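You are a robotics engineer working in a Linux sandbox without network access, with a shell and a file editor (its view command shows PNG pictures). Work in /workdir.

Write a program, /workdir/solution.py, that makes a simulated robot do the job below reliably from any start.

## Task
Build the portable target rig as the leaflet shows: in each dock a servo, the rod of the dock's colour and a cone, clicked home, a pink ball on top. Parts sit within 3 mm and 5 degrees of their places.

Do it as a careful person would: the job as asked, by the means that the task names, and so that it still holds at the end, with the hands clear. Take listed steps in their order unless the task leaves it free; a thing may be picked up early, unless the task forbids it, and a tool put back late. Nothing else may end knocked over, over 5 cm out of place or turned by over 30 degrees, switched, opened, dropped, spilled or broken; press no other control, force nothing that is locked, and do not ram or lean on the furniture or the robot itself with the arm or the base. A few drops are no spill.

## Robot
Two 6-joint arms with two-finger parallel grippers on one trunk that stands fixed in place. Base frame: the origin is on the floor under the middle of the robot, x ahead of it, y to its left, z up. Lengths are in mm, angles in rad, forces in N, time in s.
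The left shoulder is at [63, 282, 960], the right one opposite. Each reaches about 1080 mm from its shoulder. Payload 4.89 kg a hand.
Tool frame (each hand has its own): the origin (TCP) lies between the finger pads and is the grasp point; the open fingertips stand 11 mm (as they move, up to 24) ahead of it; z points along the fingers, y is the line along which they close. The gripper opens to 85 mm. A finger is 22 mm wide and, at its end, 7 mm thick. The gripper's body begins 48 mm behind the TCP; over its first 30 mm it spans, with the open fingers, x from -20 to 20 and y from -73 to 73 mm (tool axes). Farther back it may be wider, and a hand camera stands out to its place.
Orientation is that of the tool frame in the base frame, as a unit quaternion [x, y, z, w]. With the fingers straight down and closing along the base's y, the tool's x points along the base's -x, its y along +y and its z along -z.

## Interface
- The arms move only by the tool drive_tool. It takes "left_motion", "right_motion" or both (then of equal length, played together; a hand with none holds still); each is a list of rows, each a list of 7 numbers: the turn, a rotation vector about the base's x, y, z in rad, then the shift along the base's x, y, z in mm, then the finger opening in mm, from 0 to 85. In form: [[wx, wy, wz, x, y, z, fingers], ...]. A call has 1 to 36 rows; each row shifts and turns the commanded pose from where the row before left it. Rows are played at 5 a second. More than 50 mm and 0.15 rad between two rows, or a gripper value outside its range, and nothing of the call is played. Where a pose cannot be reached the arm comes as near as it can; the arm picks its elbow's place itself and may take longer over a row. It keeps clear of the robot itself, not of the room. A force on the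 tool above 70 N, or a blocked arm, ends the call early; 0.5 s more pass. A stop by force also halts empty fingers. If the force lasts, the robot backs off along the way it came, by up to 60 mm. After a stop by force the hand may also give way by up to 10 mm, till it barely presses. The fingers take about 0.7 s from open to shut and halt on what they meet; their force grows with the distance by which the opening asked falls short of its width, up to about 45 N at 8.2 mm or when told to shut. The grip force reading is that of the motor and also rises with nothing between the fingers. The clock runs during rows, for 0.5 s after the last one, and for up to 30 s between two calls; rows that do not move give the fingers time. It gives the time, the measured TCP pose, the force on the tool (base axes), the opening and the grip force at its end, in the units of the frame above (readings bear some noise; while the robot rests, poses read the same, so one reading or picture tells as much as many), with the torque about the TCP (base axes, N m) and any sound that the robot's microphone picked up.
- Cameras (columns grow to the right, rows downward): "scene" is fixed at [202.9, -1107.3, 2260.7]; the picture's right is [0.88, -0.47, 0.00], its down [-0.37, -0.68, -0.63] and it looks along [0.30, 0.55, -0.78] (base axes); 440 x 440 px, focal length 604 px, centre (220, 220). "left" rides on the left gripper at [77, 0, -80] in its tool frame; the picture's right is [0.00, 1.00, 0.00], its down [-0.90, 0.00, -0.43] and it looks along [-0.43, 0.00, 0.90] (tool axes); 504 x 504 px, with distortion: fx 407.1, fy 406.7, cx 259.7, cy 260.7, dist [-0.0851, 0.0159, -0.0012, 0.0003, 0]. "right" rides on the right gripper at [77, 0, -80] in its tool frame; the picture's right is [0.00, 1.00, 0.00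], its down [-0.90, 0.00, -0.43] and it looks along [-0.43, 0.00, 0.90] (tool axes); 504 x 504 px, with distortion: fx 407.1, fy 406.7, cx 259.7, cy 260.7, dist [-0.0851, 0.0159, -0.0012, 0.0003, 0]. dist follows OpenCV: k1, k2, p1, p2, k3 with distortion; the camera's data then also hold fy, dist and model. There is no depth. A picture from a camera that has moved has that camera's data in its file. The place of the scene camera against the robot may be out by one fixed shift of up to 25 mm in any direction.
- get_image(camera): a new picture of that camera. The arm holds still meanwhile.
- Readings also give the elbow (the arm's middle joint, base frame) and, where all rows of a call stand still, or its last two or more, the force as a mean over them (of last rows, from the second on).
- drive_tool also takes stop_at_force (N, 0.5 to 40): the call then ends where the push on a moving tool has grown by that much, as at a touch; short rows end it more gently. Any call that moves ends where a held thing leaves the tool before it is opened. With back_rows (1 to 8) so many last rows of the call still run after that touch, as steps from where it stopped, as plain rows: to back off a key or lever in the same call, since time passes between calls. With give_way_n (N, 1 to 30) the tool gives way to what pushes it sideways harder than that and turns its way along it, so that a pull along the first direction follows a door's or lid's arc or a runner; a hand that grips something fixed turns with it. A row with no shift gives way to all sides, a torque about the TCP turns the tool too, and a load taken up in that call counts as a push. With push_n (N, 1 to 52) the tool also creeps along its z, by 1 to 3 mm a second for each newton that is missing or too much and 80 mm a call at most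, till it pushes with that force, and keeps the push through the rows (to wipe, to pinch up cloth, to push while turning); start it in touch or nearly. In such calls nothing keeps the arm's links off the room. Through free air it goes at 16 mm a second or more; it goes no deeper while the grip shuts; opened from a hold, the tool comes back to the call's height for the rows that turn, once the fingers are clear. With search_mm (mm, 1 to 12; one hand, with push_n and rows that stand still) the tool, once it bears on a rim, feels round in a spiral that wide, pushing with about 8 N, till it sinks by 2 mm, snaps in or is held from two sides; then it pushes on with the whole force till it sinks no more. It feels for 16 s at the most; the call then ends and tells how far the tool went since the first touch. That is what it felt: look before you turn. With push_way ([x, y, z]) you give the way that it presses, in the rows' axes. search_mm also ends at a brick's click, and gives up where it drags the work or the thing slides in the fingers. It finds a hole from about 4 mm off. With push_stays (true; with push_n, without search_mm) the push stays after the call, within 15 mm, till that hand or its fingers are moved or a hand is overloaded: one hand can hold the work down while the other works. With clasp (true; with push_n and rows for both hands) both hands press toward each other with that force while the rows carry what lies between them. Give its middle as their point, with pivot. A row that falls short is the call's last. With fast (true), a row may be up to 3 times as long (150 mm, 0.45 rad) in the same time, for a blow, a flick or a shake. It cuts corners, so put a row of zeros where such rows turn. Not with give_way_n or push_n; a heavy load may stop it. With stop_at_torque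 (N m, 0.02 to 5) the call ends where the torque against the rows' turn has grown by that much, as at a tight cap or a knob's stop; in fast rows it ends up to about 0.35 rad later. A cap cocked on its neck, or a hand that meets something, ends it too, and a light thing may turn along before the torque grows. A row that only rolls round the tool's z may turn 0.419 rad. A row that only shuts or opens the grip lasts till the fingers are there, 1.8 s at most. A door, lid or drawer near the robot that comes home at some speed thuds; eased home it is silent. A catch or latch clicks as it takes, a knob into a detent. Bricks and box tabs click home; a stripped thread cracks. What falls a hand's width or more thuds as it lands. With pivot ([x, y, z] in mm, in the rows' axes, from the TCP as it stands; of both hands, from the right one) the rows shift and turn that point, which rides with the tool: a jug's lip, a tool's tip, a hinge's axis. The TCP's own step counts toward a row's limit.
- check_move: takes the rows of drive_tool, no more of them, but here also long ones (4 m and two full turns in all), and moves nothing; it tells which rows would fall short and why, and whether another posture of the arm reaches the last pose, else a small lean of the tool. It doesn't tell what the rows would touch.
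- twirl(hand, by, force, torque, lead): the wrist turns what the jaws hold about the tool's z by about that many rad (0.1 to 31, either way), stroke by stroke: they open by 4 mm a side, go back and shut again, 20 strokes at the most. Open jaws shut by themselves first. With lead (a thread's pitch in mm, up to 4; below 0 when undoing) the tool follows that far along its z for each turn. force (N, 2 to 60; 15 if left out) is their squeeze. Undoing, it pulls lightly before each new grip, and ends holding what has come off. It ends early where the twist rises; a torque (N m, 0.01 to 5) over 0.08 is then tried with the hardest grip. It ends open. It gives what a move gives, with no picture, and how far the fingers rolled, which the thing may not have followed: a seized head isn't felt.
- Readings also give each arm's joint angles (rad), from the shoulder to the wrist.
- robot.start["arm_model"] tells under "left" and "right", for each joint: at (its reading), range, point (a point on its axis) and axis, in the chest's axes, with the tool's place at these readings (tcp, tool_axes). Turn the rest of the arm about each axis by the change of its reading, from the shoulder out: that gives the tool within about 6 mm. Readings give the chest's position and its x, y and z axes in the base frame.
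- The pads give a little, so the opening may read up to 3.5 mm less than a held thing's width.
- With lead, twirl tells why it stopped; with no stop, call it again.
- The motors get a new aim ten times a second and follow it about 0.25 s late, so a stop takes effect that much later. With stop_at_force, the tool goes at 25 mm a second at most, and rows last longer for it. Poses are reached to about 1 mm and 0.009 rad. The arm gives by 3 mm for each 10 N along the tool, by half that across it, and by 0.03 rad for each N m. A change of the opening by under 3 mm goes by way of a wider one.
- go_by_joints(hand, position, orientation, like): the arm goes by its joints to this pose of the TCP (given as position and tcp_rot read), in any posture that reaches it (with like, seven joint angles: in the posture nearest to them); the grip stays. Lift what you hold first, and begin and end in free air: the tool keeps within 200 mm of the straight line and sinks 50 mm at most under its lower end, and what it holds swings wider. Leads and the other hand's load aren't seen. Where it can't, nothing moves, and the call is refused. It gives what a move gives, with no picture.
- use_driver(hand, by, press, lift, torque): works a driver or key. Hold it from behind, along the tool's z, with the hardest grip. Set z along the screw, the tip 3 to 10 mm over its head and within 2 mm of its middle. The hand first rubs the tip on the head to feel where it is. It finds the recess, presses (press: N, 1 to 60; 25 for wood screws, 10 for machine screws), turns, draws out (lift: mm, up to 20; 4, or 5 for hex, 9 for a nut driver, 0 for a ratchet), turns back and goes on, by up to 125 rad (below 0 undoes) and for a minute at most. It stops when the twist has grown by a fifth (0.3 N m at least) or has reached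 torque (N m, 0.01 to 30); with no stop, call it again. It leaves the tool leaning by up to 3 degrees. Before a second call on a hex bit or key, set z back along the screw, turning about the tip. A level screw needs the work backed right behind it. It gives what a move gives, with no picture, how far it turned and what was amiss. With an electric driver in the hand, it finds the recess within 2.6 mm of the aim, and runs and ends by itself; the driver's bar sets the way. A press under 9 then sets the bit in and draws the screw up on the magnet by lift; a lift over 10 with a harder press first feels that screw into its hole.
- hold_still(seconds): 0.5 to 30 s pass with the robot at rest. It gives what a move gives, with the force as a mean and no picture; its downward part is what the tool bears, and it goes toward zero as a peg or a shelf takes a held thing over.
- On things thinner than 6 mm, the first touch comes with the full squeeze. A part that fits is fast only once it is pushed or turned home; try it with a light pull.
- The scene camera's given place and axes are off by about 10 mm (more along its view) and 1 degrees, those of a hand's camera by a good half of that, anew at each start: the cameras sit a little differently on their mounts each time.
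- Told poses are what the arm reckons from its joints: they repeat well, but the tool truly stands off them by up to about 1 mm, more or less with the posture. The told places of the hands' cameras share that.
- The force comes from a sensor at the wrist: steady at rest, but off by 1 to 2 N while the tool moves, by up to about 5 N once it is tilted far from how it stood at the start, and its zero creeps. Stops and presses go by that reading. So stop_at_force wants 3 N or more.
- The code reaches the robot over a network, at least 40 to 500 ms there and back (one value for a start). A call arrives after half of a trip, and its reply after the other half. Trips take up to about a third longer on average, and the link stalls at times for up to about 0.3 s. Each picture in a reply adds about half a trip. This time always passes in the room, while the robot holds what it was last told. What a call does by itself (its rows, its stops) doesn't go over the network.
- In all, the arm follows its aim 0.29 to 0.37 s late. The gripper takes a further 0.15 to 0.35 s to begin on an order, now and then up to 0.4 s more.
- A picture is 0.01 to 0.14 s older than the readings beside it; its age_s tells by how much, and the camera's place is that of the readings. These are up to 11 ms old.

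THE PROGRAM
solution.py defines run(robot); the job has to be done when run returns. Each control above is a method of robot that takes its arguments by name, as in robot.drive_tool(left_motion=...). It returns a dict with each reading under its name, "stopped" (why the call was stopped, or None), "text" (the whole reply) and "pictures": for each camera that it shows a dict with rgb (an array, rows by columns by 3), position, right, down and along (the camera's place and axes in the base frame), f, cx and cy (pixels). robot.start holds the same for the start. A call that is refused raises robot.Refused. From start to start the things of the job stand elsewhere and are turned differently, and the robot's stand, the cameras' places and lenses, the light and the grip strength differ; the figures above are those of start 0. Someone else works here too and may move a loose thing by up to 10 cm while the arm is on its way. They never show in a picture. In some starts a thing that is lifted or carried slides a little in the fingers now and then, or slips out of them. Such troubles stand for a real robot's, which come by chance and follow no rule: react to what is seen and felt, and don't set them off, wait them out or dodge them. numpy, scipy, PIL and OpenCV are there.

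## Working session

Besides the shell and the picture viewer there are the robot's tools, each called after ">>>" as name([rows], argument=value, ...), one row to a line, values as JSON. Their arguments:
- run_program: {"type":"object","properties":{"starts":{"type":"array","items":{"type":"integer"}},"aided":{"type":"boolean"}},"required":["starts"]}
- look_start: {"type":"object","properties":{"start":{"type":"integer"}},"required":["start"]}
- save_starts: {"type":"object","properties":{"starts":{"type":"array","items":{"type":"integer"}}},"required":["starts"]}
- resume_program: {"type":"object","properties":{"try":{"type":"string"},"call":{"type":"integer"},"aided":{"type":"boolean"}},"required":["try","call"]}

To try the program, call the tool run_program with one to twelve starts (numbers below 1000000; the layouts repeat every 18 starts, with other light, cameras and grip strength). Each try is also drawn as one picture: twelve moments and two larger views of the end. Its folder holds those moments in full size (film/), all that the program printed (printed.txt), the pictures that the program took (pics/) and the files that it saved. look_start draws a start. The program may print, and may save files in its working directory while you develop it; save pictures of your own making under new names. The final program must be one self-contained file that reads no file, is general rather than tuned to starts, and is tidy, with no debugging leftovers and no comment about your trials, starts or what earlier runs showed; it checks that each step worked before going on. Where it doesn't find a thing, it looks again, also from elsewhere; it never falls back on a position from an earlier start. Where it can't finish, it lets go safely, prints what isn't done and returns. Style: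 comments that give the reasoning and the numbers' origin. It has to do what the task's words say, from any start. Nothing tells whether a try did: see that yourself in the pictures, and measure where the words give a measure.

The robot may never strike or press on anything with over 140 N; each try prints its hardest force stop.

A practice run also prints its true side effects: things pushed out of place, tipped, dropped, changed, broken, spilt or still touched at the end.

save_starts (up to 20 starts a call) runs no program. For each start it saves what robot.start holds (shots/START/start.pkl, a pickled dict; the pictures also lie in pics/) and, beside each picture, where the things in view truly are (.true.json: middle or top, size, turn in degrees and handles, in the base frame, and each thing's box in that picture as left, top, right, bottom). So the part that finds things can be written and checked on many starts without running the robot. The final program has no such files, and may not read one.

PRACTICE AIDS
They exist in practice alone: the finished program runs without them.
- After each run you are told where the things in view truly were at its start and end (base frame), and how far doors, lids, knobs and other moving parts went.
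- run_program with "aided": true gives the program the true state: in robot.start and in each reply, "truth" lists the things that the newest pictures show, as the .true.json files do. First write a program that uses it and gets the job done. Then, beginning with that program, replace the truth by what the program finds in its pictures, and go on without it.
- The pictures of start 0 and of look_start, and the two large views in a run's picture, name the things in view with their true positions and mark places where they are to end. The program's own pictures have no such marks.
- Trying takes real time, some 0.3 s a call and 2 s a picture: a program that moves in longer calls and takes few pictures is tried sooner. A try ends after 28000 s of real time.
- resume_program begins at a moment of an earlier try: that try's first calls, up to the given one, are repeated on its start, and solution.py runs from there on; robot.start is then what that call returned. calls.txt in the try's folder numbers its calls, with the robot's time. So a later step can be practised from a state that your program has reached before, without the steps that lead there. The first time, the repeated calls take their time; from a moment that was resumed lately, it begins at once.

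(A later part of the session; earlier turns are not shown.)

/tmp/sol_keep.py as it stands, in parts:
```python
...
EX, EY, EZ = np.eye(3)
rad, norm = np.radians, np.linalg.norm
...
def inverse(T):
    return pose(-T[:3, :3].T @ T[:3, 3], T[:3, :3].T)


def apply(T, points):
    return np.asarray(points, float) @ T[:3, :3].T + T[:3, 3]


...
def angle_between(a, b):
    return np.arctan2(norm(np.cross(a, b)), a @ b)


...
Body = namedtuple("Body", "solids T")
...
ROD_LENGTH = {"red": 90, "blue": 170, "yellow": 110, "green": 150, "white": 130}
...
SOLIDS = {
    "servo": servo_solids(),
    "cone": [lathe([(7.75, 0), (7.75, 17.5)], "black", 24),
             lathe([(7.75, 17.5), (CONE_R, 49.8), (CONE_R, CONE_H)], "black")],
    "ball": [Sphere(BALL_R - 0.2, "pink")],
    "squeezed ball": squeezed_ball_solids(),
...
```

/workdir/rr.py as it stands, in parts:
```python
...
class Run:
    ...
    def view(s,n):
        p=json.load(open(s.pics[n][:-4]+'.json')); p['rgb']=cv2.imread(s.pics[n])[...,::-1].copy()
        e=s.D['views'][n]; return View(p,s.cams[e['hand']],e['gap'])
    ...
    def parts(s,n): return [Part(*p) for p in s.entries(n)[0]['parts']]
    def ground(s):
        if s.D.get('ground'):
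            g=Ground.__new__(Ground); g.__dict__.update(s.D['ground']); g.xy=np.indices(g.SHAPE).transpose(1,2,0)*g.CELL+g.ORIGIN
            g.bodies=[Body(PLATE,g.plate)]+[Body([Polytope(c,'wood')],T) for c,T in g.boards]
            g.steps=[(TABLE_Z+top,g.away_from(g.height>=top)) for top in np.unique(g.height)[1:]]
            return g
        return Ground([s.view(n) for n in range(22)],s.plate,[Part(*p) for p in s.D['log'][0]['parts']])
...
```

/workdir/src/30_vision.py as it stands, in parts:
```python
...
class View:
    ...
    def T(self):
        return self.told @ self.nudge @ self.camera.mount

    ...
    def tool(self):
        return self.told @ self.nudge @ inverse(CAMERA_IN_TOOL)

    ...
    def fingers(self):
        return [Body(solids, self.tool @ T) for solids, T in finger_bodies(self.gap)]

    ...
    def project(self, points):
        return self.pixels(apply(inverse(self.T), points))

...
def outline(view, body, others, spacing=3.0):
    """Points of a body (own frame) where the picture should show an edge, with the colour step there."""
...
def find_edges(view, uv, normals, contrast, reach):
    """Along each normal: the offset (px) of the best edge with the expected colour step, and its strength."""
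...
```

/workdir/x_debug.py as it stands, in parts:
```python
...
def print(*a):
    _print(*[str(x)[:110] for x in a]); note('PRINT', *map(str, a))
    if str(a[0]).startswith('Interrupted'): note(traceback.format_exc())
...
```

View /tmp/a.png

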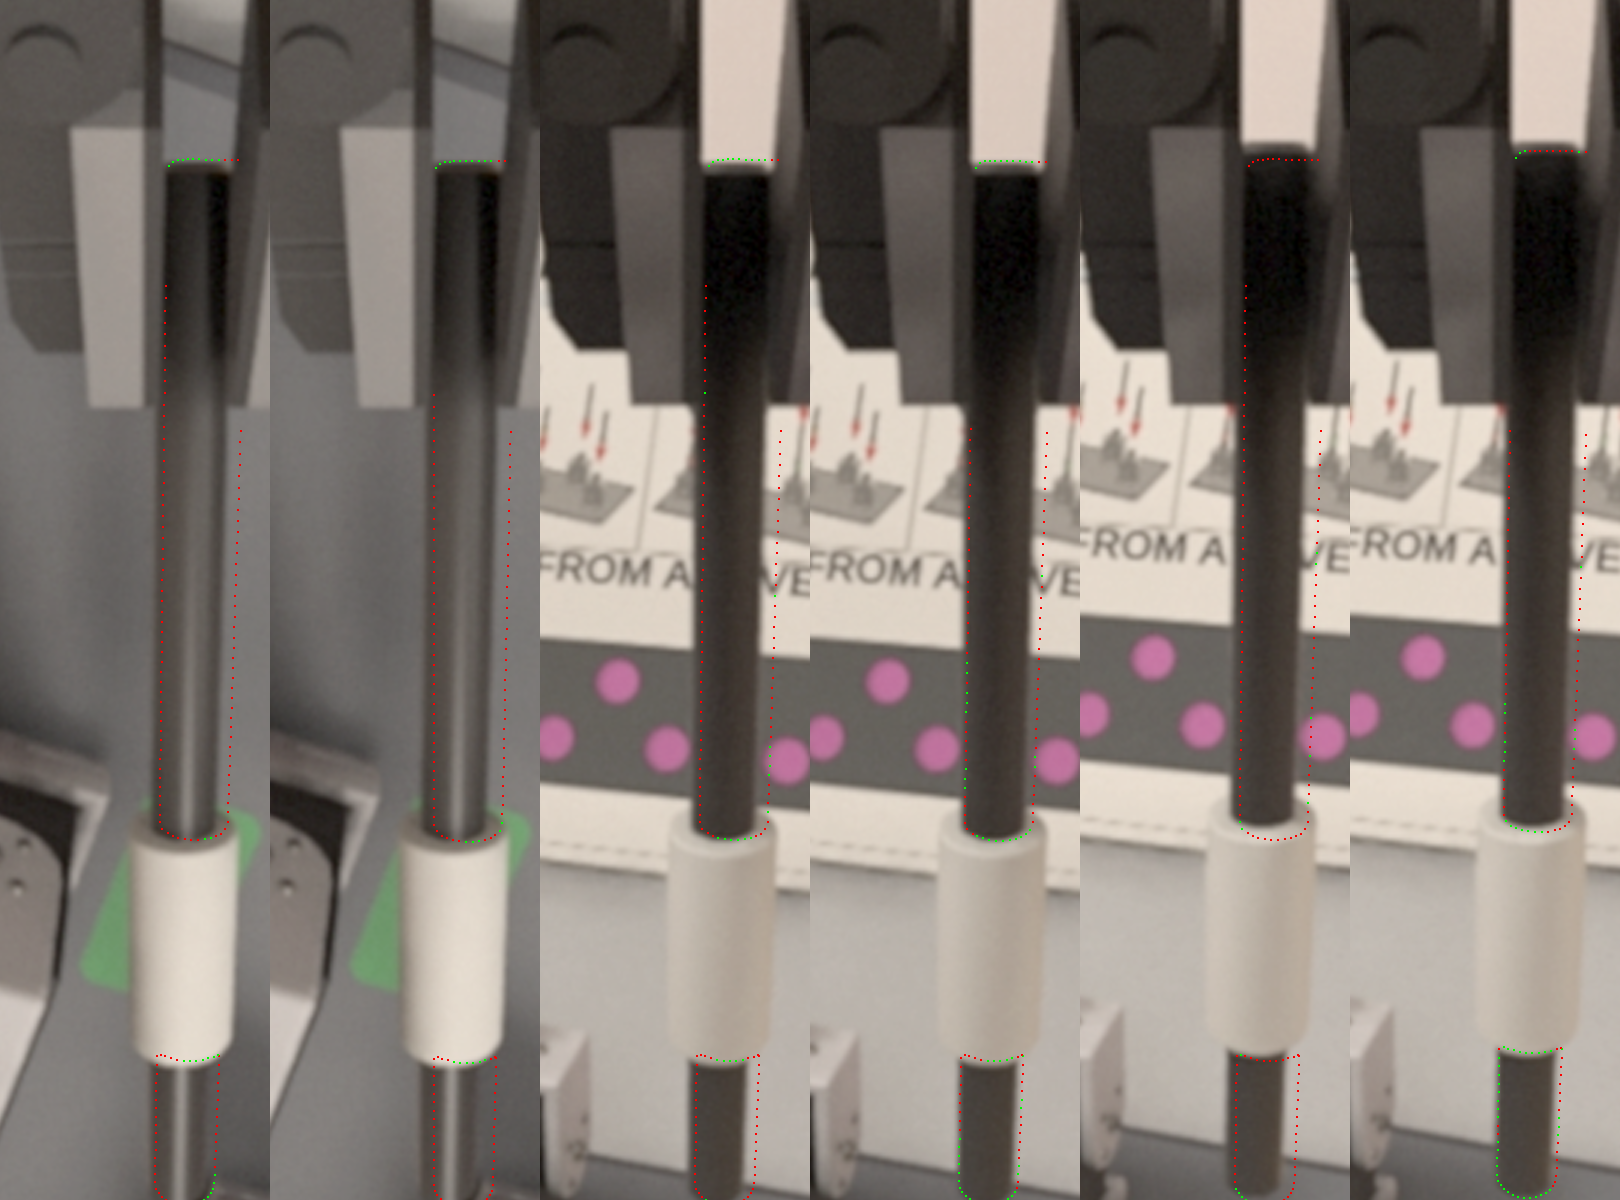

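```bash
cd /workdir && cat > t.py <<'E'
from rr import *
names=[os.path.basename(d) for d in sorted(glob.glob('runs/01[2347]_start*'))]
out=[]
for name in names:
    r=Run(name); g=None
    log=r.D['log']
    for i,e in enumerate(log):
        if e['tag']=='held' and e['seen'][0][0] in ROD_LENGTH and i+1<len(log) and log[i+1]['tag']=='seat':
            g=g or r.ground()
            v=r.view(e['view']); sh,T=e['seen'][0]
            others=g.bodies+[p.body for p in r.parts(e['view'])]
            l=outline(v,Body(SOLIDS[sh],T),others+v.fingers())
            off,st=find_edges(v,v.project(apply(T,l.points)),l.normals,l.contrast,5)
            d=apply(inverse(v.T)@T,l.points)[:,2]; mm=off*d/407
            rr_=norm(l.points[:,:2],axis=1); tl=(l.points@T[:3,:3].T)@v.tool[:3,1]
            side=np.abs(tl)>0.85*rr_
            res=[]
            for sel in (l.points[:,2]<25,(l.points[:,2]>28)&(l.points[:,2]<55)&(rr_>6),l.points[:,2]>58):
                a=[mm[sel&side&(st>.15)&(s*tl>0)] for s in (1,-1)]
                res.append(np.median(a[0])+np.median(a[1]) if min(map(len,a))>3 else np.nan)
            gt=inverse(T)@v.tool
            print(name,e['view'],sh,'h %.0f tilt %.0f'%(gt[2,3],np.degrees(angle_between(gt[:3,2],-EZ))),np.array(res),e['text'].split()[2])
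E
time python3 t.py | head -130
```

```text
012_start4 55 green h 102 tilt 24 [ 0.05 -0.03 -0.04] 0.72
012_start4 59 yellow h 84 tilt 24 [-0.15  0.     nan] 0.70
012_start4 63 blue h 122 tilt 24 [-0.03 -0.01 -0.14] 0.72
012_start4 67 red h 84 tilt 23 [-0.33 -0.11   nan] 0.60
012_start5 52 white h 84 tilt 31 [-0.23 -0.09   nan] 0.75
012_start5 56 green h 101 tilt 24 [-0.06 -0.13 -0.07] 0.75
012_start5 60 yellow h 84 tilt 23 [-0.23 -0.01   nan] 0.71
012_start5 64 blue h 121 tilt 24 [-0.18 -0.09 -0.11] 0.76
012_start5 68 red h 83 tilt 23 [-0.42 -0.03   nan] 0.62
012_start6 55 white h 83 tilt 32 [-0.1  nan  nan] 0.64
012_start6 59 green h 101 tilt 24 [-0.07 -0.1    nan] 0.67
012_start6 63 yellow h 83 tilt 24 [-0.32 -0.01   nan] 0.60
012_start6 67 blue h 122 tilt 24 [-0.1   0.   -0.24] 0.74
012_start6 71 red h 86 tilt 23 [-0.47  0.04   nan] 0.60
012_start7 52 white h 83 tilt 32 [-0.1  nan  nan] 0.65
012_start7 56 green h 101 tilt 32 [-0.12 -0.05 -0.1 ] 0.78
012_start7 60 yellow h 84 tilt 23 [-0.21 -0.06   nan] 0.74
012_start7 64 blue h 121 tilt 24 [-0.17 -0.06 -0.1 ] 0.77
012_start7 68 red h 84 tilt 23 [-0.04 -0.02   nan] 0.65
012_start8 52 white h 84 tilt 23 [-0.17   nan   nan] 0.63
012_start8 56 green h 102 tilt 24 [-0.04 -0.07  0.  ] 0.77
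012_start8 60 yellow h 84 tilt 23 [-0.13  0.17   nan] 0.68
012_start8 64 blue h 121 tilt 24 [ 0.03 -0.09  0.01] 0.77
012_start8 68 red h 84 tilt 23 [-0.41 -0.08   nan] 0.63
012_start9 228 white h 83 tilt 32 [-0.01   nan   nan] 0.68
012_start9 232 green h 102 tilt 23 [ 0.14  0.09 -0.08] 0.77
012_start9 236 yellow h 84 tilt 23 [-0.25  0.21   nan] 0.68
012_start9 240 blue h 121 tilt 24 [-0.05  0.03 -0.1 ] 0.77
012_start9 244 red h 84 tilt 24 [-0.37  0.02   nan] 0.63
013_start10 93 white h 83 tilt 32 [-0.14   nan   nan] 0.63
013_start10 97 green h 102 tilt 32 [-0.16 -0.07 -0.05] 0.73
013_start10 101 yellow h 83 tilt 22 [-0.44 -0.     nan] 0.64
013_start10 105 blue h 121 tilt 24 [-0.05 -0.09  0.3 ] 0.63
013_start10 138 red h 86 tilt 60 [ 0.1  -0.05 -0.21] 0.82
013_start11 64 white h 83 tilt 31 [-0.11   nan   nan] 0.74
013_start11 113 green h 169 tilt 29 [6.81  nan  nan] 0.68
013_start11 117 yellow h 83 tilt 24 [-0.32  0.19   nan] 0.64
013_start11 121 blue h 121 tilt 24 [-0.07 -0.03 -0.06] 0.68
013_start11 133 red h 85 tilt 60 [-0.09  0.08   nan] 0.71
013_start12 78 white h 84 tilt 24 [0.06 0.09  nan] 0.60
013_start12 82 green h 102 tilt 24 [-0.15 -0.04 -0.16] 0.73
013_start12 94 yellow h 83 tilt 23 [-0.15  0.14   nan] 0.63
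013_start12 136 red h 47 tilt 76 [0.13  nan 0.  ] 0.57
013_start12 145 blue h 69 tilt 37 [0.16 0.17 0.14] 0.81
013_start13 121 white h 83 tilt 32 [0.11 0.13  nan] 0.71
013_start13 197 yellow h 83 tilt 24 [-0.22  0.13   nan] 0.68
014_start14 203 green h 106 tilt 24 [ 0.23  0.38 -0.37] 0.66
014_start14 207 yellow h 84 tilt 23 [-0.04  0.16   nan] 0.77
014_start14 211 blue h 122 tilt 24 [-0.    0.03 -0.09] 0.74
014_start15 199 white h 83 tilt 24 [-0.15 -0.54   nan] 0.61
014_start15 203 green h 101 tilt 24 [ 0.02  0.   -0.08] 0.72
014_start15 207 yellow h 84 tilt 24 [-0.09  0.14   nan] 0.71
014_start15 272 red h 84 tilt 23 [-0.29  0.05   nan] 0.68
014_start16 57 white h 54 tilt 59 [0.21  nan 0.12] 0.48
014_start16 76 yellow h 102 tilt 58 [-0.08  0.3   0.01] 0.70
014_start16 80 blue h 122 tilt 24 [0.15 0.12 0.01] 0.76
014_start16 84 red h 84 tilt 23 [-0.35  0.04   nan] 0.65
014_start16 226 green h 91 tilt 53 [0.31 0.37 0.22] 0.70
014_start16 227 green h 90 tilt 53 [0.21 0.45  nan] 0.61
014_start16 228 green h 89 tilt 54 [0.32 0.33 0.15] 0.67
014_start16 229 green h 87 tilt 54 [0.16 0.32  nan] 0.66
014_start16 256 green h 123 tilt 60 [  nan -0.21 -0.02] 0.81
014_start17 76 white h 83 tilt 31 [-0.16   nan   nan] 0.69
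014_start17 80 green h 102 tilt 27 [ 1.34 -0.1  -0.11] 0.52
014_start17 114 yellow h 83 tilt 19 [-0.36 -0.17   nan] 0.71
014_start17 118 blue h 123 tilt 22 [-0.14 -0.03 -0.05] 0.72
014_start17 130 red h 84 tilt 24 [-0.19  0.04   nan] 0.56
014_start17 421 green h 102 tilt 34 [ 0.16 -0.06 -0.22] 0.60
017_start32 109 white h 121 tilt 90 [  nan   nan -0.14] 0.67
017_start32 120 yellow h 84 tilt 23 [-0.2   0.02   nan] 0.67
017_start32 138 red h 84 tilt 23 [-0.26  0.03   nan] 0.66
017_start32 168 blue h 115 tilt 49 [0.28 0.76 0.44] 0.65
017_start32 169 blue h 114 tilt 48 [0.48 0.77  nan] 0.63
017_start32 170 blue h 112 tilt 46 [0.25 0.31  nan] 0.74
017_start33 79 white h 134 tilt 49 [0.34  nan 0.37] 0.70
017_start33 80 white h 133 tilt 48 [0.3   nan 0.38] 0.73
017_start33 81 white h 133 tilt 48 [0.51  nan 0.46] 0.73
017_start33 82 white h 132 tilt 48 [0.46  nan  nan] 0.68
017_start33 86 green h 102 tilt 24 [-0.22 -0.09 -0.22] 0.73
017_start33 119 yellow h 117 tilt 36 [0.14 0.53  nan] 0.74
017_start33 120 yellow h 116 tilt 36 [0.18 0.65  nan] 0.63
017_start33 121 yellow h 111 tilt 38 [0.11 0.47  nan] 0.75
017_start33 136 blue h 115 tilt 45 [  nan   nan -0.15] 0.09
017_start33 174 red h 94 tilt 36 [ 0.01  0.04 -0.1 ] 0.61
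017_start34 59 white h 83 tilt 32 [-0.02 -0.18   nan] 0.69
017_start34 63 green h 102 tilt 24 [  nan -0.1  -0.13] 0.73
017_start34 125 yellow h 117 tilt 38 [0.2  0.82 0.31] 0.65
017_start34 126 yellow h 116 tilt 37 [0.33 0.79 0.29] 0.69
017_start34 127 yellow h 116 tilt 37 [0.35 0.86  nan] 0.63
017_start34 128 yellow h 115 tilt 37 [0.41 0.82  nan] 0.60
017_start34 182 yellow h 91 tilt 36 [-0.03 -0.01 -0.84] 0.73
017_start34 198 red h 95 tilt 35 [-0.02 -0.01 -0.26] 0.76
017_start34 208 blue h 93 tilt 41 [nan nan nan] 0.20
017_start35 72 green h 102 tilt 24 [-0.17 -0.1  -0.  ] 0.76
017_start35 76 yellow h 83 tilt 23 [-0.23  0.13 -0.21] 0.72
017_start35 80 blue h 122 tilt 24 [-0.04  0.01 -0.01] 0.76
017_start35 84 red h 83 tilt 23 [-0.34 -0.06   nan] 0.66
real	0m2.362s
user	0m2.362s
sys	0m0.094s
```

```bash
cd /workdir && grep -A22 'take #166' runs/017_start32/log.txt | cut -c1-150; echo; grep -A22 'take #117' runs/017_start33/log.txt | cut -c1-150;echo; grep -A26 'take #123' runs/017_start34/log.txt | cut -c1-150; echo;  grep -h -B1 -A7 'felt' runs/017_start3[2345]/log.txt | grep -E 'take|felt|held|press|DROP' | cut -c1-120
```

```text
1218.5 take #166  0.83 [0.1 0.2 0.0 -0.2 -0.3 1.9]
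1224.5   felt [0.3 1.3 -3.9] [1.5 -1.4 0.2]
1227.0 shut 8.00 8
1231.1 weight 0.67
1231.1 held #167  0.72 [0.6 3.8 -0.1 5.4 0.1 -2.3] 8.00
1239.6 held #168  0.65 [-0.1 -0.3 -0.0 0.0 -0.3 0.1] 8.00
1239.6 seat #168  0.55 [0.0 0.0 -0.0 0.2 -0.5 0.2]
1243.4   press [0.5 -0.3 17.5] False [1.9 -2.1 1.1]
1260.7   press [0.1 -1.0 15.8] False [1.8 -1.7 8.3]
1262.9 held #169  0.63 [0.3 -0.5 -0.0 0.5 0.5 1.2] 8.00
1262.9 seat #169  0.62 [0.0 0.0 0.0 0.2 -0.6 0.2]
1266.5   press [0.4 -0.1 16.6] False [1.7 -1.6 0.8]
1283.9   press [0.2 -0.8 15.0] False [1.9 -0.9 7.3]
1286.1 held #170  0.74 [0.1 -2.3 -0.0 -3.1 0.0 3.6] 8.00
1286.1 seat #170  0.63 [0.0 -0.0 -0.0 0.3 -0.5 0.2]
1291.5   press [2.0 0.0 -1.1] True [3.2 -1.6 -1.5]
1295.0 after #171  0.79 [0.0 -0.0 -0.0 -0.0 0.2 -0.2]
1295.0 move NUDGE left green[1013.0 71.7 746.1] by [-1.4 -25.0 0.0] cost -1.1
1424.6 found green [1003.8 61.2 746.0] 91.36
1424.6 stock 20
1441.0 move NUDGE left green[1003.8 61.2 746.0] by [-6.1 -24.3 0.0] cost -1.0
1479.4   ! left [470.7 449.3 1091.1]  {} pop
1563.6 found green [1001.7 61.6 746.1] 91.34

 881.8 take #117  0.67 [0.1 0.1 0.0 -0.1 0.4 -0.0]
 887.4   felt [-0.8 -0.1 -2.5] [-0.6 -2.4 -0.9]
 889.8 shut 7.90 8
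 893.8 weight 0.17
 893.8 held #118  0.70 [0.3 -0.0 -0.1 3.9 0.1 -2.5] 7.90
 901.0 held #119  0.74 [-0.1 0.3 0.0 -0.5 -0.2 0.2] 7.90
 901.0 seat #119  0.60 [0.1 0.0 0.1 0.2 -0.0 -0.2]
 905.0   press [0.5 -0.5 17.6] False [-0.7 -0.1 0.0]
 922.3   press [-0.9 -1.5 14.7] False [-0.9 0.4 6.8]
 924.4 held #120  0.63 [0.3 0.0 0.0 0.2 0.5 1.0] 7.90
 924.4 seat #120  0.64 [0.1 -0.0 0.1 0.2 -0.0 -0.2]
 928.1   press [0.5 -1.2 15.7] False [-0.3 -0.6 0.0]
 945.4   press [-0.4 -2.1 13.3] False [0.0 0.7 6.8]
 947.5 held #121  0.75 [0.2 1.8 -0.0 -4.4 0.4 4.7] 7.90
 947.5 seat #121  0.67 [0.1 0.0 0.1 0.2 0.0 -0.2]
 952.7   press [0.2 -0.3 -1.8] True [0.4 -0.2 1.4]
 956.1 after #122  0.75 [-0.0 0.0 -0.0 -0.3 0.4 0.1]
 956.1 move left blue(1027,211,745 l91)->[708.0 376.0 746.5] cost 21.9 tilt -135 w8
 965.9 take #123  0.75 [-0.1 0.4 0.0 -0.7 -0.1 -0.6]
 971.5   felt [-0.9 -0.6 -3.3] [-1.0 0.9 1.3]
 974.5 shut 7.90 8
 978.5 weight 0.49
 978.5 held #124  0.52 [-0.8 -0.6 -0.1 -3.5 -0.9 -2.9] 7.90

1039.1 take #123  0.74 [0.0 0.1 0.0 0.0 -0.1 0.7]
1045.6   felt [0.5 0.9 -2.6] [-1.2 -0.5 1.5]
1048.6 shut 7.90 8
1053.2 weight 0.31
1053.2 held #124  0.59 [0.6 1.9 -0.0 3.8 0.2 -3.5] 7.90
1061.5 held #125  0.65 [-0.2 -0.2 0.0 -0.2 -0.4 0.1] 7.90
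1061.5 seat #125  0.57 [0.1 0.0 0.0 0.4 -0.2 -0.1]
1066.0   press [1.4 0.1 17.1] False [0.0 -1.2 3.9]
1083.5   press [-0.4 -1.3 14.8] False [0.5 -0.8 9.9]
1086.0 held #126  0.69 [0.1 -0.3 0.0 0.5 0.1 1.0] 7.90
1086.0 seat #126  0.56 [0.1 0.0 0.0 0.4 -0.2 -0.1]
1090.2   press [1.5 -0.7 15.9] False [-0.1 -1.1 3.7]
1107.8   press [1.7 -1.6 13.9] False [0.3 0.7 10.5]
1110.2 held #127  0.63 [0.1 0.0 -0.0 -0.2 0.2 0.8] 7.90
1110.2 seat #127  0.60 [0.1 0.0 0.0 0.4 -0.3 -0.0]
1114.6   press [0.6 -0.2 14.8] False [0.0 -0.6 3.8]
1132.2   press [-0.1 -1.6 12.7] False [0.8 -0.2 11.4]
1134.6 held #128  0.60 [0.1 -0.1 -0.0 0.4 0.0 0.9] 7.90
1134.6 seat #128  0.56 [0.1 -0.0 0.0 0.4 -0.1 -0.2]
1139.1   press [1.2 0.2 14.4] False [0.2 -0.9 3.4]
1156.6   press [0.3 -0.5 12.1] False [0.7 -0.5 9.5]
1164.9 held #129  0.58 [-0.2 -0.3 -0.0 0.9 -0.3 1.1] 7.90
1171.3 set [0.3 0.5 -3.9] [-0.8 -1.2 3.2]
1175.3 after #130  0.70 [0.0 0.0 0.0 -1.8 3.5 7.5]
1175.3 PRINT the yellow rod could not be put in its place; looking again
1265.0 stock 20
1277.3 move left yellow(648,83,746 l89)->yellow cost 11.1 tilt 45 w8

 717.5 take #107  0.60 [0.1 -0.1 -0.0 0.2 0.1 0.1]
 723.5   felt [-0.4 0.2 -3.1] [0.1 -0.2 0.7]
 730.4 held #108  0.75 [0.1 -0.3 0.0 1.2 0.1 -0.4] 8.00
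 737.7 held #109  0.67 [0.3 -0.3 -0.0 1.0 0.5 -0.5] 7.60
 742.9   press [-0.3 0.6 0.1] True [2.0 1.6 1.6]
 892.0 take #129  0.66 [-0.2 -0.2 -0.0 0.4 -0.5 -0.5]
 898.0   felt [-0.1 0.3 -3.2] [0.3 0.0 0.2]
 904.7 held #130  0.71 [0.3 0.2 -0.0 -0.1 0.2 -0.0] 8.00
 911.1 DROP rod [939.1 181.9 920.6] 13 25
1017.0 take #143  0.58 [0.0 0.0 0.0 -0.1 -0.2 0.1]
1023.0   felt [0.3 0.4 -3.5] [1.6 -0.1 2.1]
1030.3 held #144  0.68 [-0.3 -0.2 -0.0 0.1 -0.7 -0.4] 8.00
1036.2 held #145  0.55 [-0.2 -0.2 0.0 0.3 -0.6 -0.8] 8.00
1061.8   felt [1.4 1.0 -3.6] [1.5 -1.7 0.1]
1068.5 held #148  0.10 [0.1 -0.0 -0.0 -0.1 0.3 0.0] 8.00
1077.1 DROP rod [873.4 122.5 945.0] 22 25
1114.9 take #154  0.58 [-0.1 0.1 0.0 0.5 1.1 -1.0]
1121.1   felt [0.3 0.3 -2.1] [-0.9 2.1 2.8]
1126.8 held #155  0.73 [-0.2 -4.2 0.0 9.8 -0.6 -1.5] 8.00
1134.0 DROP rod [913.3 -10.0 993.9] 17 54
1175.2 take #162  0.76 [0.2 0.3 0.0 -0.8 0.1 -3.4]
1181.2   felt [-0.5 1.1 -4.0] [1.8 0.1 1.0]
1187.8 held #163  0.66 [0.6 5.0 0.0 -18.9 -0.1 -6.7] 8.00
1195.5 held #164  0.58 [-0.4 1.1 -0.0 -1.2 -0.6 1.2] 8.00
1218.5 take #166  0.83 [0.1 0.2 0.0 -0.2 -0.3 1.9]
1224.5   felt [0.3 1.3 -3.9] [1.5 -1.4 0.2]
1231.1 held #167  0.72 [0.6 3.8 -0.1 5.4 0.1 -2.3] 8.00
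1239.6 held #168  0.65 [-0.1 -0.3 -0.0 0.0 -0.3 0.1] 8.00
1243.4   press [0.5 -0.3 17.5] False [1.9 -2.1 1.1]
1260.7   press [0.1 -1.0 15.8] False [1.8 -1.7 8.3]
 539.1 take #77  0.44 [-0.4 0.1 -0.0 -0.1 0.4 -0.2]
 544.9   felt [1.0 0.2 -4.5] [-0.2 2.8 0.4]
 551.7 held #78  0.53 [0.1 4.5 -0.0 4.5 0.6 -5.5] 7.90
 559.1 held #79  0.70 [0.1 -0.7 0.0 1.4 0.2 0.2] 7.90
 563.0   press [0.6 -0.1 15.3] False [0.0 -0.5 -1.3]
 580.3   press [0.5 -0.9 13.1] False [-0.1 -0.5 5.4]
 836.8 take #111  0.80 [0.2 0.2 -0.0 -0.4 0.5 -0.4]
 842.6   felt [0.5 -0.3 -3.7] [-1.2 2.0 -0.5]
 849.0 held #112  0.46 [0.6 16.6 -0.0 -40.1 0.5 8.2] 7.90
 855.4 held #113  0.52 [0.1 -7.4 0.0 23.1 0.1 0.8] 7.90
 857.9 held #114  0.63 [-0.2 -3.6 -0.1 9.6 -0.4 -0.2] 7.90
 859.8 held #115  0.62 [-0.1 -0.1 0.0 0.3 -0.1 -0.0] 7.90
 881.8 take #117  0.67 [0.1 0.1 0.0 -0.1 0.4 -0.0]
 887.4   felt [-0.8 -0.1 -2.5] [-0.6 -2.4 -0.9]
 893.8 held #118  0.70 [0.3 -0.0 -0.1 3.9 0.1 -2.5] 7.90
 901.0 held #119  0.74 [-0.1 0.3 0.0 -0.5 -0.2 0.2] 7.90
 905.0   press [0.5 -0.5 17.6] False [-0.7 -0.1 0.0]
 922.3   press [-0.9 -1.5 14.7] False [-0.9 0.4 6.8]
 965.9 take #123  0.75 [-0.1 0.4 0.0 -0.7 -0.1 -0.6]
 971.5   felt [-0.9 -0.6 -3.3] [-1.0 0.9 1.3]
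 978.5 held #124  0.52 [-0.8 -0.6 -0.1 -3.5 -0.9 -2.9] 7.90
 986.1 held #125  0.63 [0.1 -5.2 -0.2 15.2 0.5 -9.7] 7.90
 987.9 held #126  0.64 [0.1 -0.1 -0.0 0.1 0.1 -0.2] 7.90
1036.9   felt [0.1 -0.8 -2.5] [-1.6 -1.4 -1.3]
1043.3 held #135  0.09 [-0.1 0.3 0.0 -0.6 -0.3 0.1] 7.90
1050.6 held #136  0.09 [0.2 0.2 -0.0 -0.3 0.2 -0.3] 7.90
1056.6   press [-0.5 -0.3 -0.4] True [-2.2 1.4 0.9]
1068.5 take #138  0.61 [-0.0 -0.2 0.0 0.4 0.2 -1.3]
1074.6   felt [-0.6 -1.1 -4.0] [-0.6 1.0 -0.8]
1080.9 held #139  0.56 [-0.2 -0.3 0.0 1.9 -0.3 2.5] 7.90
1086.6 held #140  0.57 [-0.0 0.4 0.0 -0.5 0.0 -0.3] 7.90
1103.6 take #142  0.61 [0.1 0.1 -0.0 0.0 0.3 0.3]
1109.6   felt [-0.5 -0.0 -2.9] [-0.2 -2.4 -0.4]
1116.2 held #143  0.72 [0.4 -0.7 -0.0 0.9 0.4 -0.0] 7.90
1121.7 DROP rod [721.2 281.0 882.7] 11 27
1240.8 take #172  0.62 [0.1 0.0 -0.0 -0.0 0.2 0.1]
1246.5   felt [-0.9 0.0 -3.0] [0.0 -2.3 0.0]
1252.8 held #173  0.62 [0.4 -1.0 -0.1 0.3 0.2 -0.4] 7.90
1259.2 held #174  0.61 [0.2 0.1 0.0 -0.3 0.1 -0.1] 7.90
1264.1   press [0.6 -0.6 -0.7] True [0.0 0.7 3.0]
 710.4 take #87  0.68 [-0.7 0.0 -0.0 -0.1 -0.2 0.3]
 717.3   felt [-0.3 -0.3 -3.2] [0.2 -0.5 0.1]
 725.0 held #88  0.57 [-0.3 -1.4 0.0 -0.9 -0.0 -0.1] 7.90
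 734.6 held #89  0.58 [-0.4 0.1 -0.0 -0.3 -0.3 0.2] 7.90
 765.3 take #91  0.76 [-0.0 0.1 0.0 0.0 -0.9 0.4]
 772.1   felt [-0.2 -0.2 -3.7] [-0.4 -1.2 3.8]
 779.7 held #92  0.80 [0.0 -0.4 0.0 0.5 0.1 -0.5] 7.90
 786.0 DROP rod [727.0 178.1 931.7] 9 35
 834.7 take #99  0.73 [-0.1 -0.1 -0.0 0.2 -0.2 0.1]
 841.5   felt [0.8 0.7 -4.3] [-0.9 -0.8 1.7]
 849.0 held #100  0.59 [-0.0 -0.2 0.0 3.9 -0.8 0.1] 7.90
 855.0 DROP rod [629.1 216.2 855.5] 2 30
 904.5 take #107  0.49 [-0.9 -0.1 0.0 0.1 -0.9 1.0]
 911.2   felt [0.2 -0.1 -3.7] [-1.2 -0.7 2.9]
 918.7 held #108  0.72 [-0.0 -0.2 0.0 0.1 -0.1 -0.5] 7.90
 923.2 DROP rod [597.4 128.8 831.4] 1 28
 971.3 take #115  0.56 [-0.4 -0.1 -0.0 0.2 -0.6 0.4]
 978.0   felt [-0.1 0.7 -3.7] [-1.2 -0.7 2.3]
 985.5 held #116  0.68 [0.0 -0.3 -0.0 0.6 -0.2 0.0] 7.90
 990.7 DROP rod [634.2 98.5 845.3] 3 27
1039.1 take #123  0.74 [0.0 0.1 0.0 0.0 -0.1 0.7]
1045.6   felt [0.5 0.9 -2.6] [-1.2 -0.5 1.5]
1053.2 held #124  0.59 [0.6 1.9 -0.0 3.8 0.2 -3.5] 7.90
1061.5 held #125  0.65 [-0.2 -0.2 0.0 -0.2 -0.4 0.1] 7.90
1066.0   press [1.4 0.1 17.1] False [0.0 -1.2 3.9]
1083.5   press [-0.4 -1.3 14.8] False [0.5 -0.8 9.9]
1287.3 take #153  0.73 [0.3 0.0 0.0 0.0 0.9 -0.8]
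1294.3   felt [0.0 -0.7 -3.4] [2.3 2.2 -1.0]
1301.9 held #154  0.70 [-0.3 -0.7 0.0 0.8 -0.3 -0.6] 7.90
1309.4 DROP rod [710.9 40.9 894.8] 16 30
1355.8   felt [0.6 -1.4 -0.4] [-1.2 0.6 1.1]
1363.3 held #162  0.43 [-0.0 -7.0 -0.0 31.0 -0.6 1.7] 12.80
1370.7 DROP rod [770.9 7.1 949.1] 12 24
1404.5 take #168  0.30 [-3.0 0.1 0.0 -0.1 -3.4 1.3]
1411.2   felt [0.3 -0.8 -1.8] [-0.6 0.7 3.7]
1419.2 held #169  0.49 [-0.4 0.1 -0.0 -2.6 -0.3 -2.8] 12.80
1428.5 DROP rod [795.6 123.0 926.7] 21 32
1468.1 take #176  0.47 [-0.3 -0.2 -0.0 0.3 -0.1 -0.3]
1475.1   felt [0.6 -0.5 -3.5] [0.8 0.0 -0.9]
1482.6 held #177  0.42 [-0.1 0.5 0.0 -0.1 -0.1 0.2] 7.90
1497.6 held #178  0.30 [0.1 0.3 -0.0 -0.1 -0.1 0.3] 7.90
1519.6 take #180  0.64 [-0.1 0.1 -0.0 -0.0 0.0 -0.3]
1526.7   felt [0.0 0.2 -3.0] [1.1 -4.3 -0.8]
1534.4 held #181  0.70 [0.4 -0.9 0.0 1.0 0.5 -0.2] 7.90
1541.7 held #182  0.73 [0.2 -0.5 0.0 0.6 0.3 -0.2] 7.90
1547.3   press [0.8 -0.6 -0.5] True [1.7 0.6 1.8]
1559.3 take #184  0.53 [0.6 0.0 0.0 0.1 0.7 -1.5]
1566.2   felt [0.4 -0.6 -3.7] [-0.3 -0.6 0.9]
1573.9 held #185  0.49 [0.0 0.1 -0.0 -0.2 -0.0 0.3] 7.90
1587.3 held #186  0.45 [-0.1 0.1 -0.0 -0.2 0.0 0.3] 7.60
1604.8 take #188  0.58 [0.1 0.0 -0.0 0.0 0.4 -0.6]
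1611.8   felt [0.4 -0.8 -3.2] [0.2 -4.3 -1.4]
1619.3 held #189  0.54 [-0.4 -0.8 0.0 1.0 -0.4 -0.0] 7.90
1625.1 DROP rod [696.5 205.6 825.8] 3 25
1661.2 take #196  0.56 [0.1 0.0 -0.0 0.0 0.3 -0.8]
1667.8   felt [-0.3 -0.6 -2.5] [0.2 -4.3 -1.2]
1675.4 held #197  0.63 [0.3 -0.7 -0.0 1.0 0.5 0.1] 7.90
1681.7 held #198  0.76 [0.3 -0.7 -0.0 1.0 0.5 0.1] 7.90
1687.3   press [0.8 -0.7 -0.4] True [1.3 -0.5 1.1]
1753.2 take #202  0.52 [0.1 0.1 -0.0 -0.2 0.2 0.4]
1760.1   felt [0.0 0.5 -3.1] [1.4 2.1 2.0]
1768.2 held #203  0.69 [-0.3 0.0 0.0 -0.4 -0.5 0.4] 7.90
1774.8 held #204  0.67 [-0.3 0.0 -0.0 -0.4 -0.5 0.3] 7.90
1793.8 take #206  0.37 [0.2 -0.7 0.0 0.8 0.2 1.1]
1800.6   felt [0.3 -0.3 -3.6] [1.8 -0.9 -1.5]
1808.1 held #207  0.40 [0.4 2.0 -0.0 -6.4 0.5 -2.8] 7.90
1816.1 held #208  0.20 [-0.1 2.4 -0.0 -1.3 -0.2 -1.5] 7.90
1822.6   press [0.2 -1.8 -1.3] True [1.4 -0.4 3.8]
1343.2 take #138  0.34 [-0.1 0.2 -0.0 -0.3 0.2 0.3]
1349.6   felt [0.6 0.7 -2.9] [0.9 0.0 4.1]
1361.1 held #139  0.50 [-0.1 -0.4 -0.0 -2.9 -0.2 -2.9] 8.20
1371.4 DROP rod [755.1 -131.0 1063.9] 28 79
```

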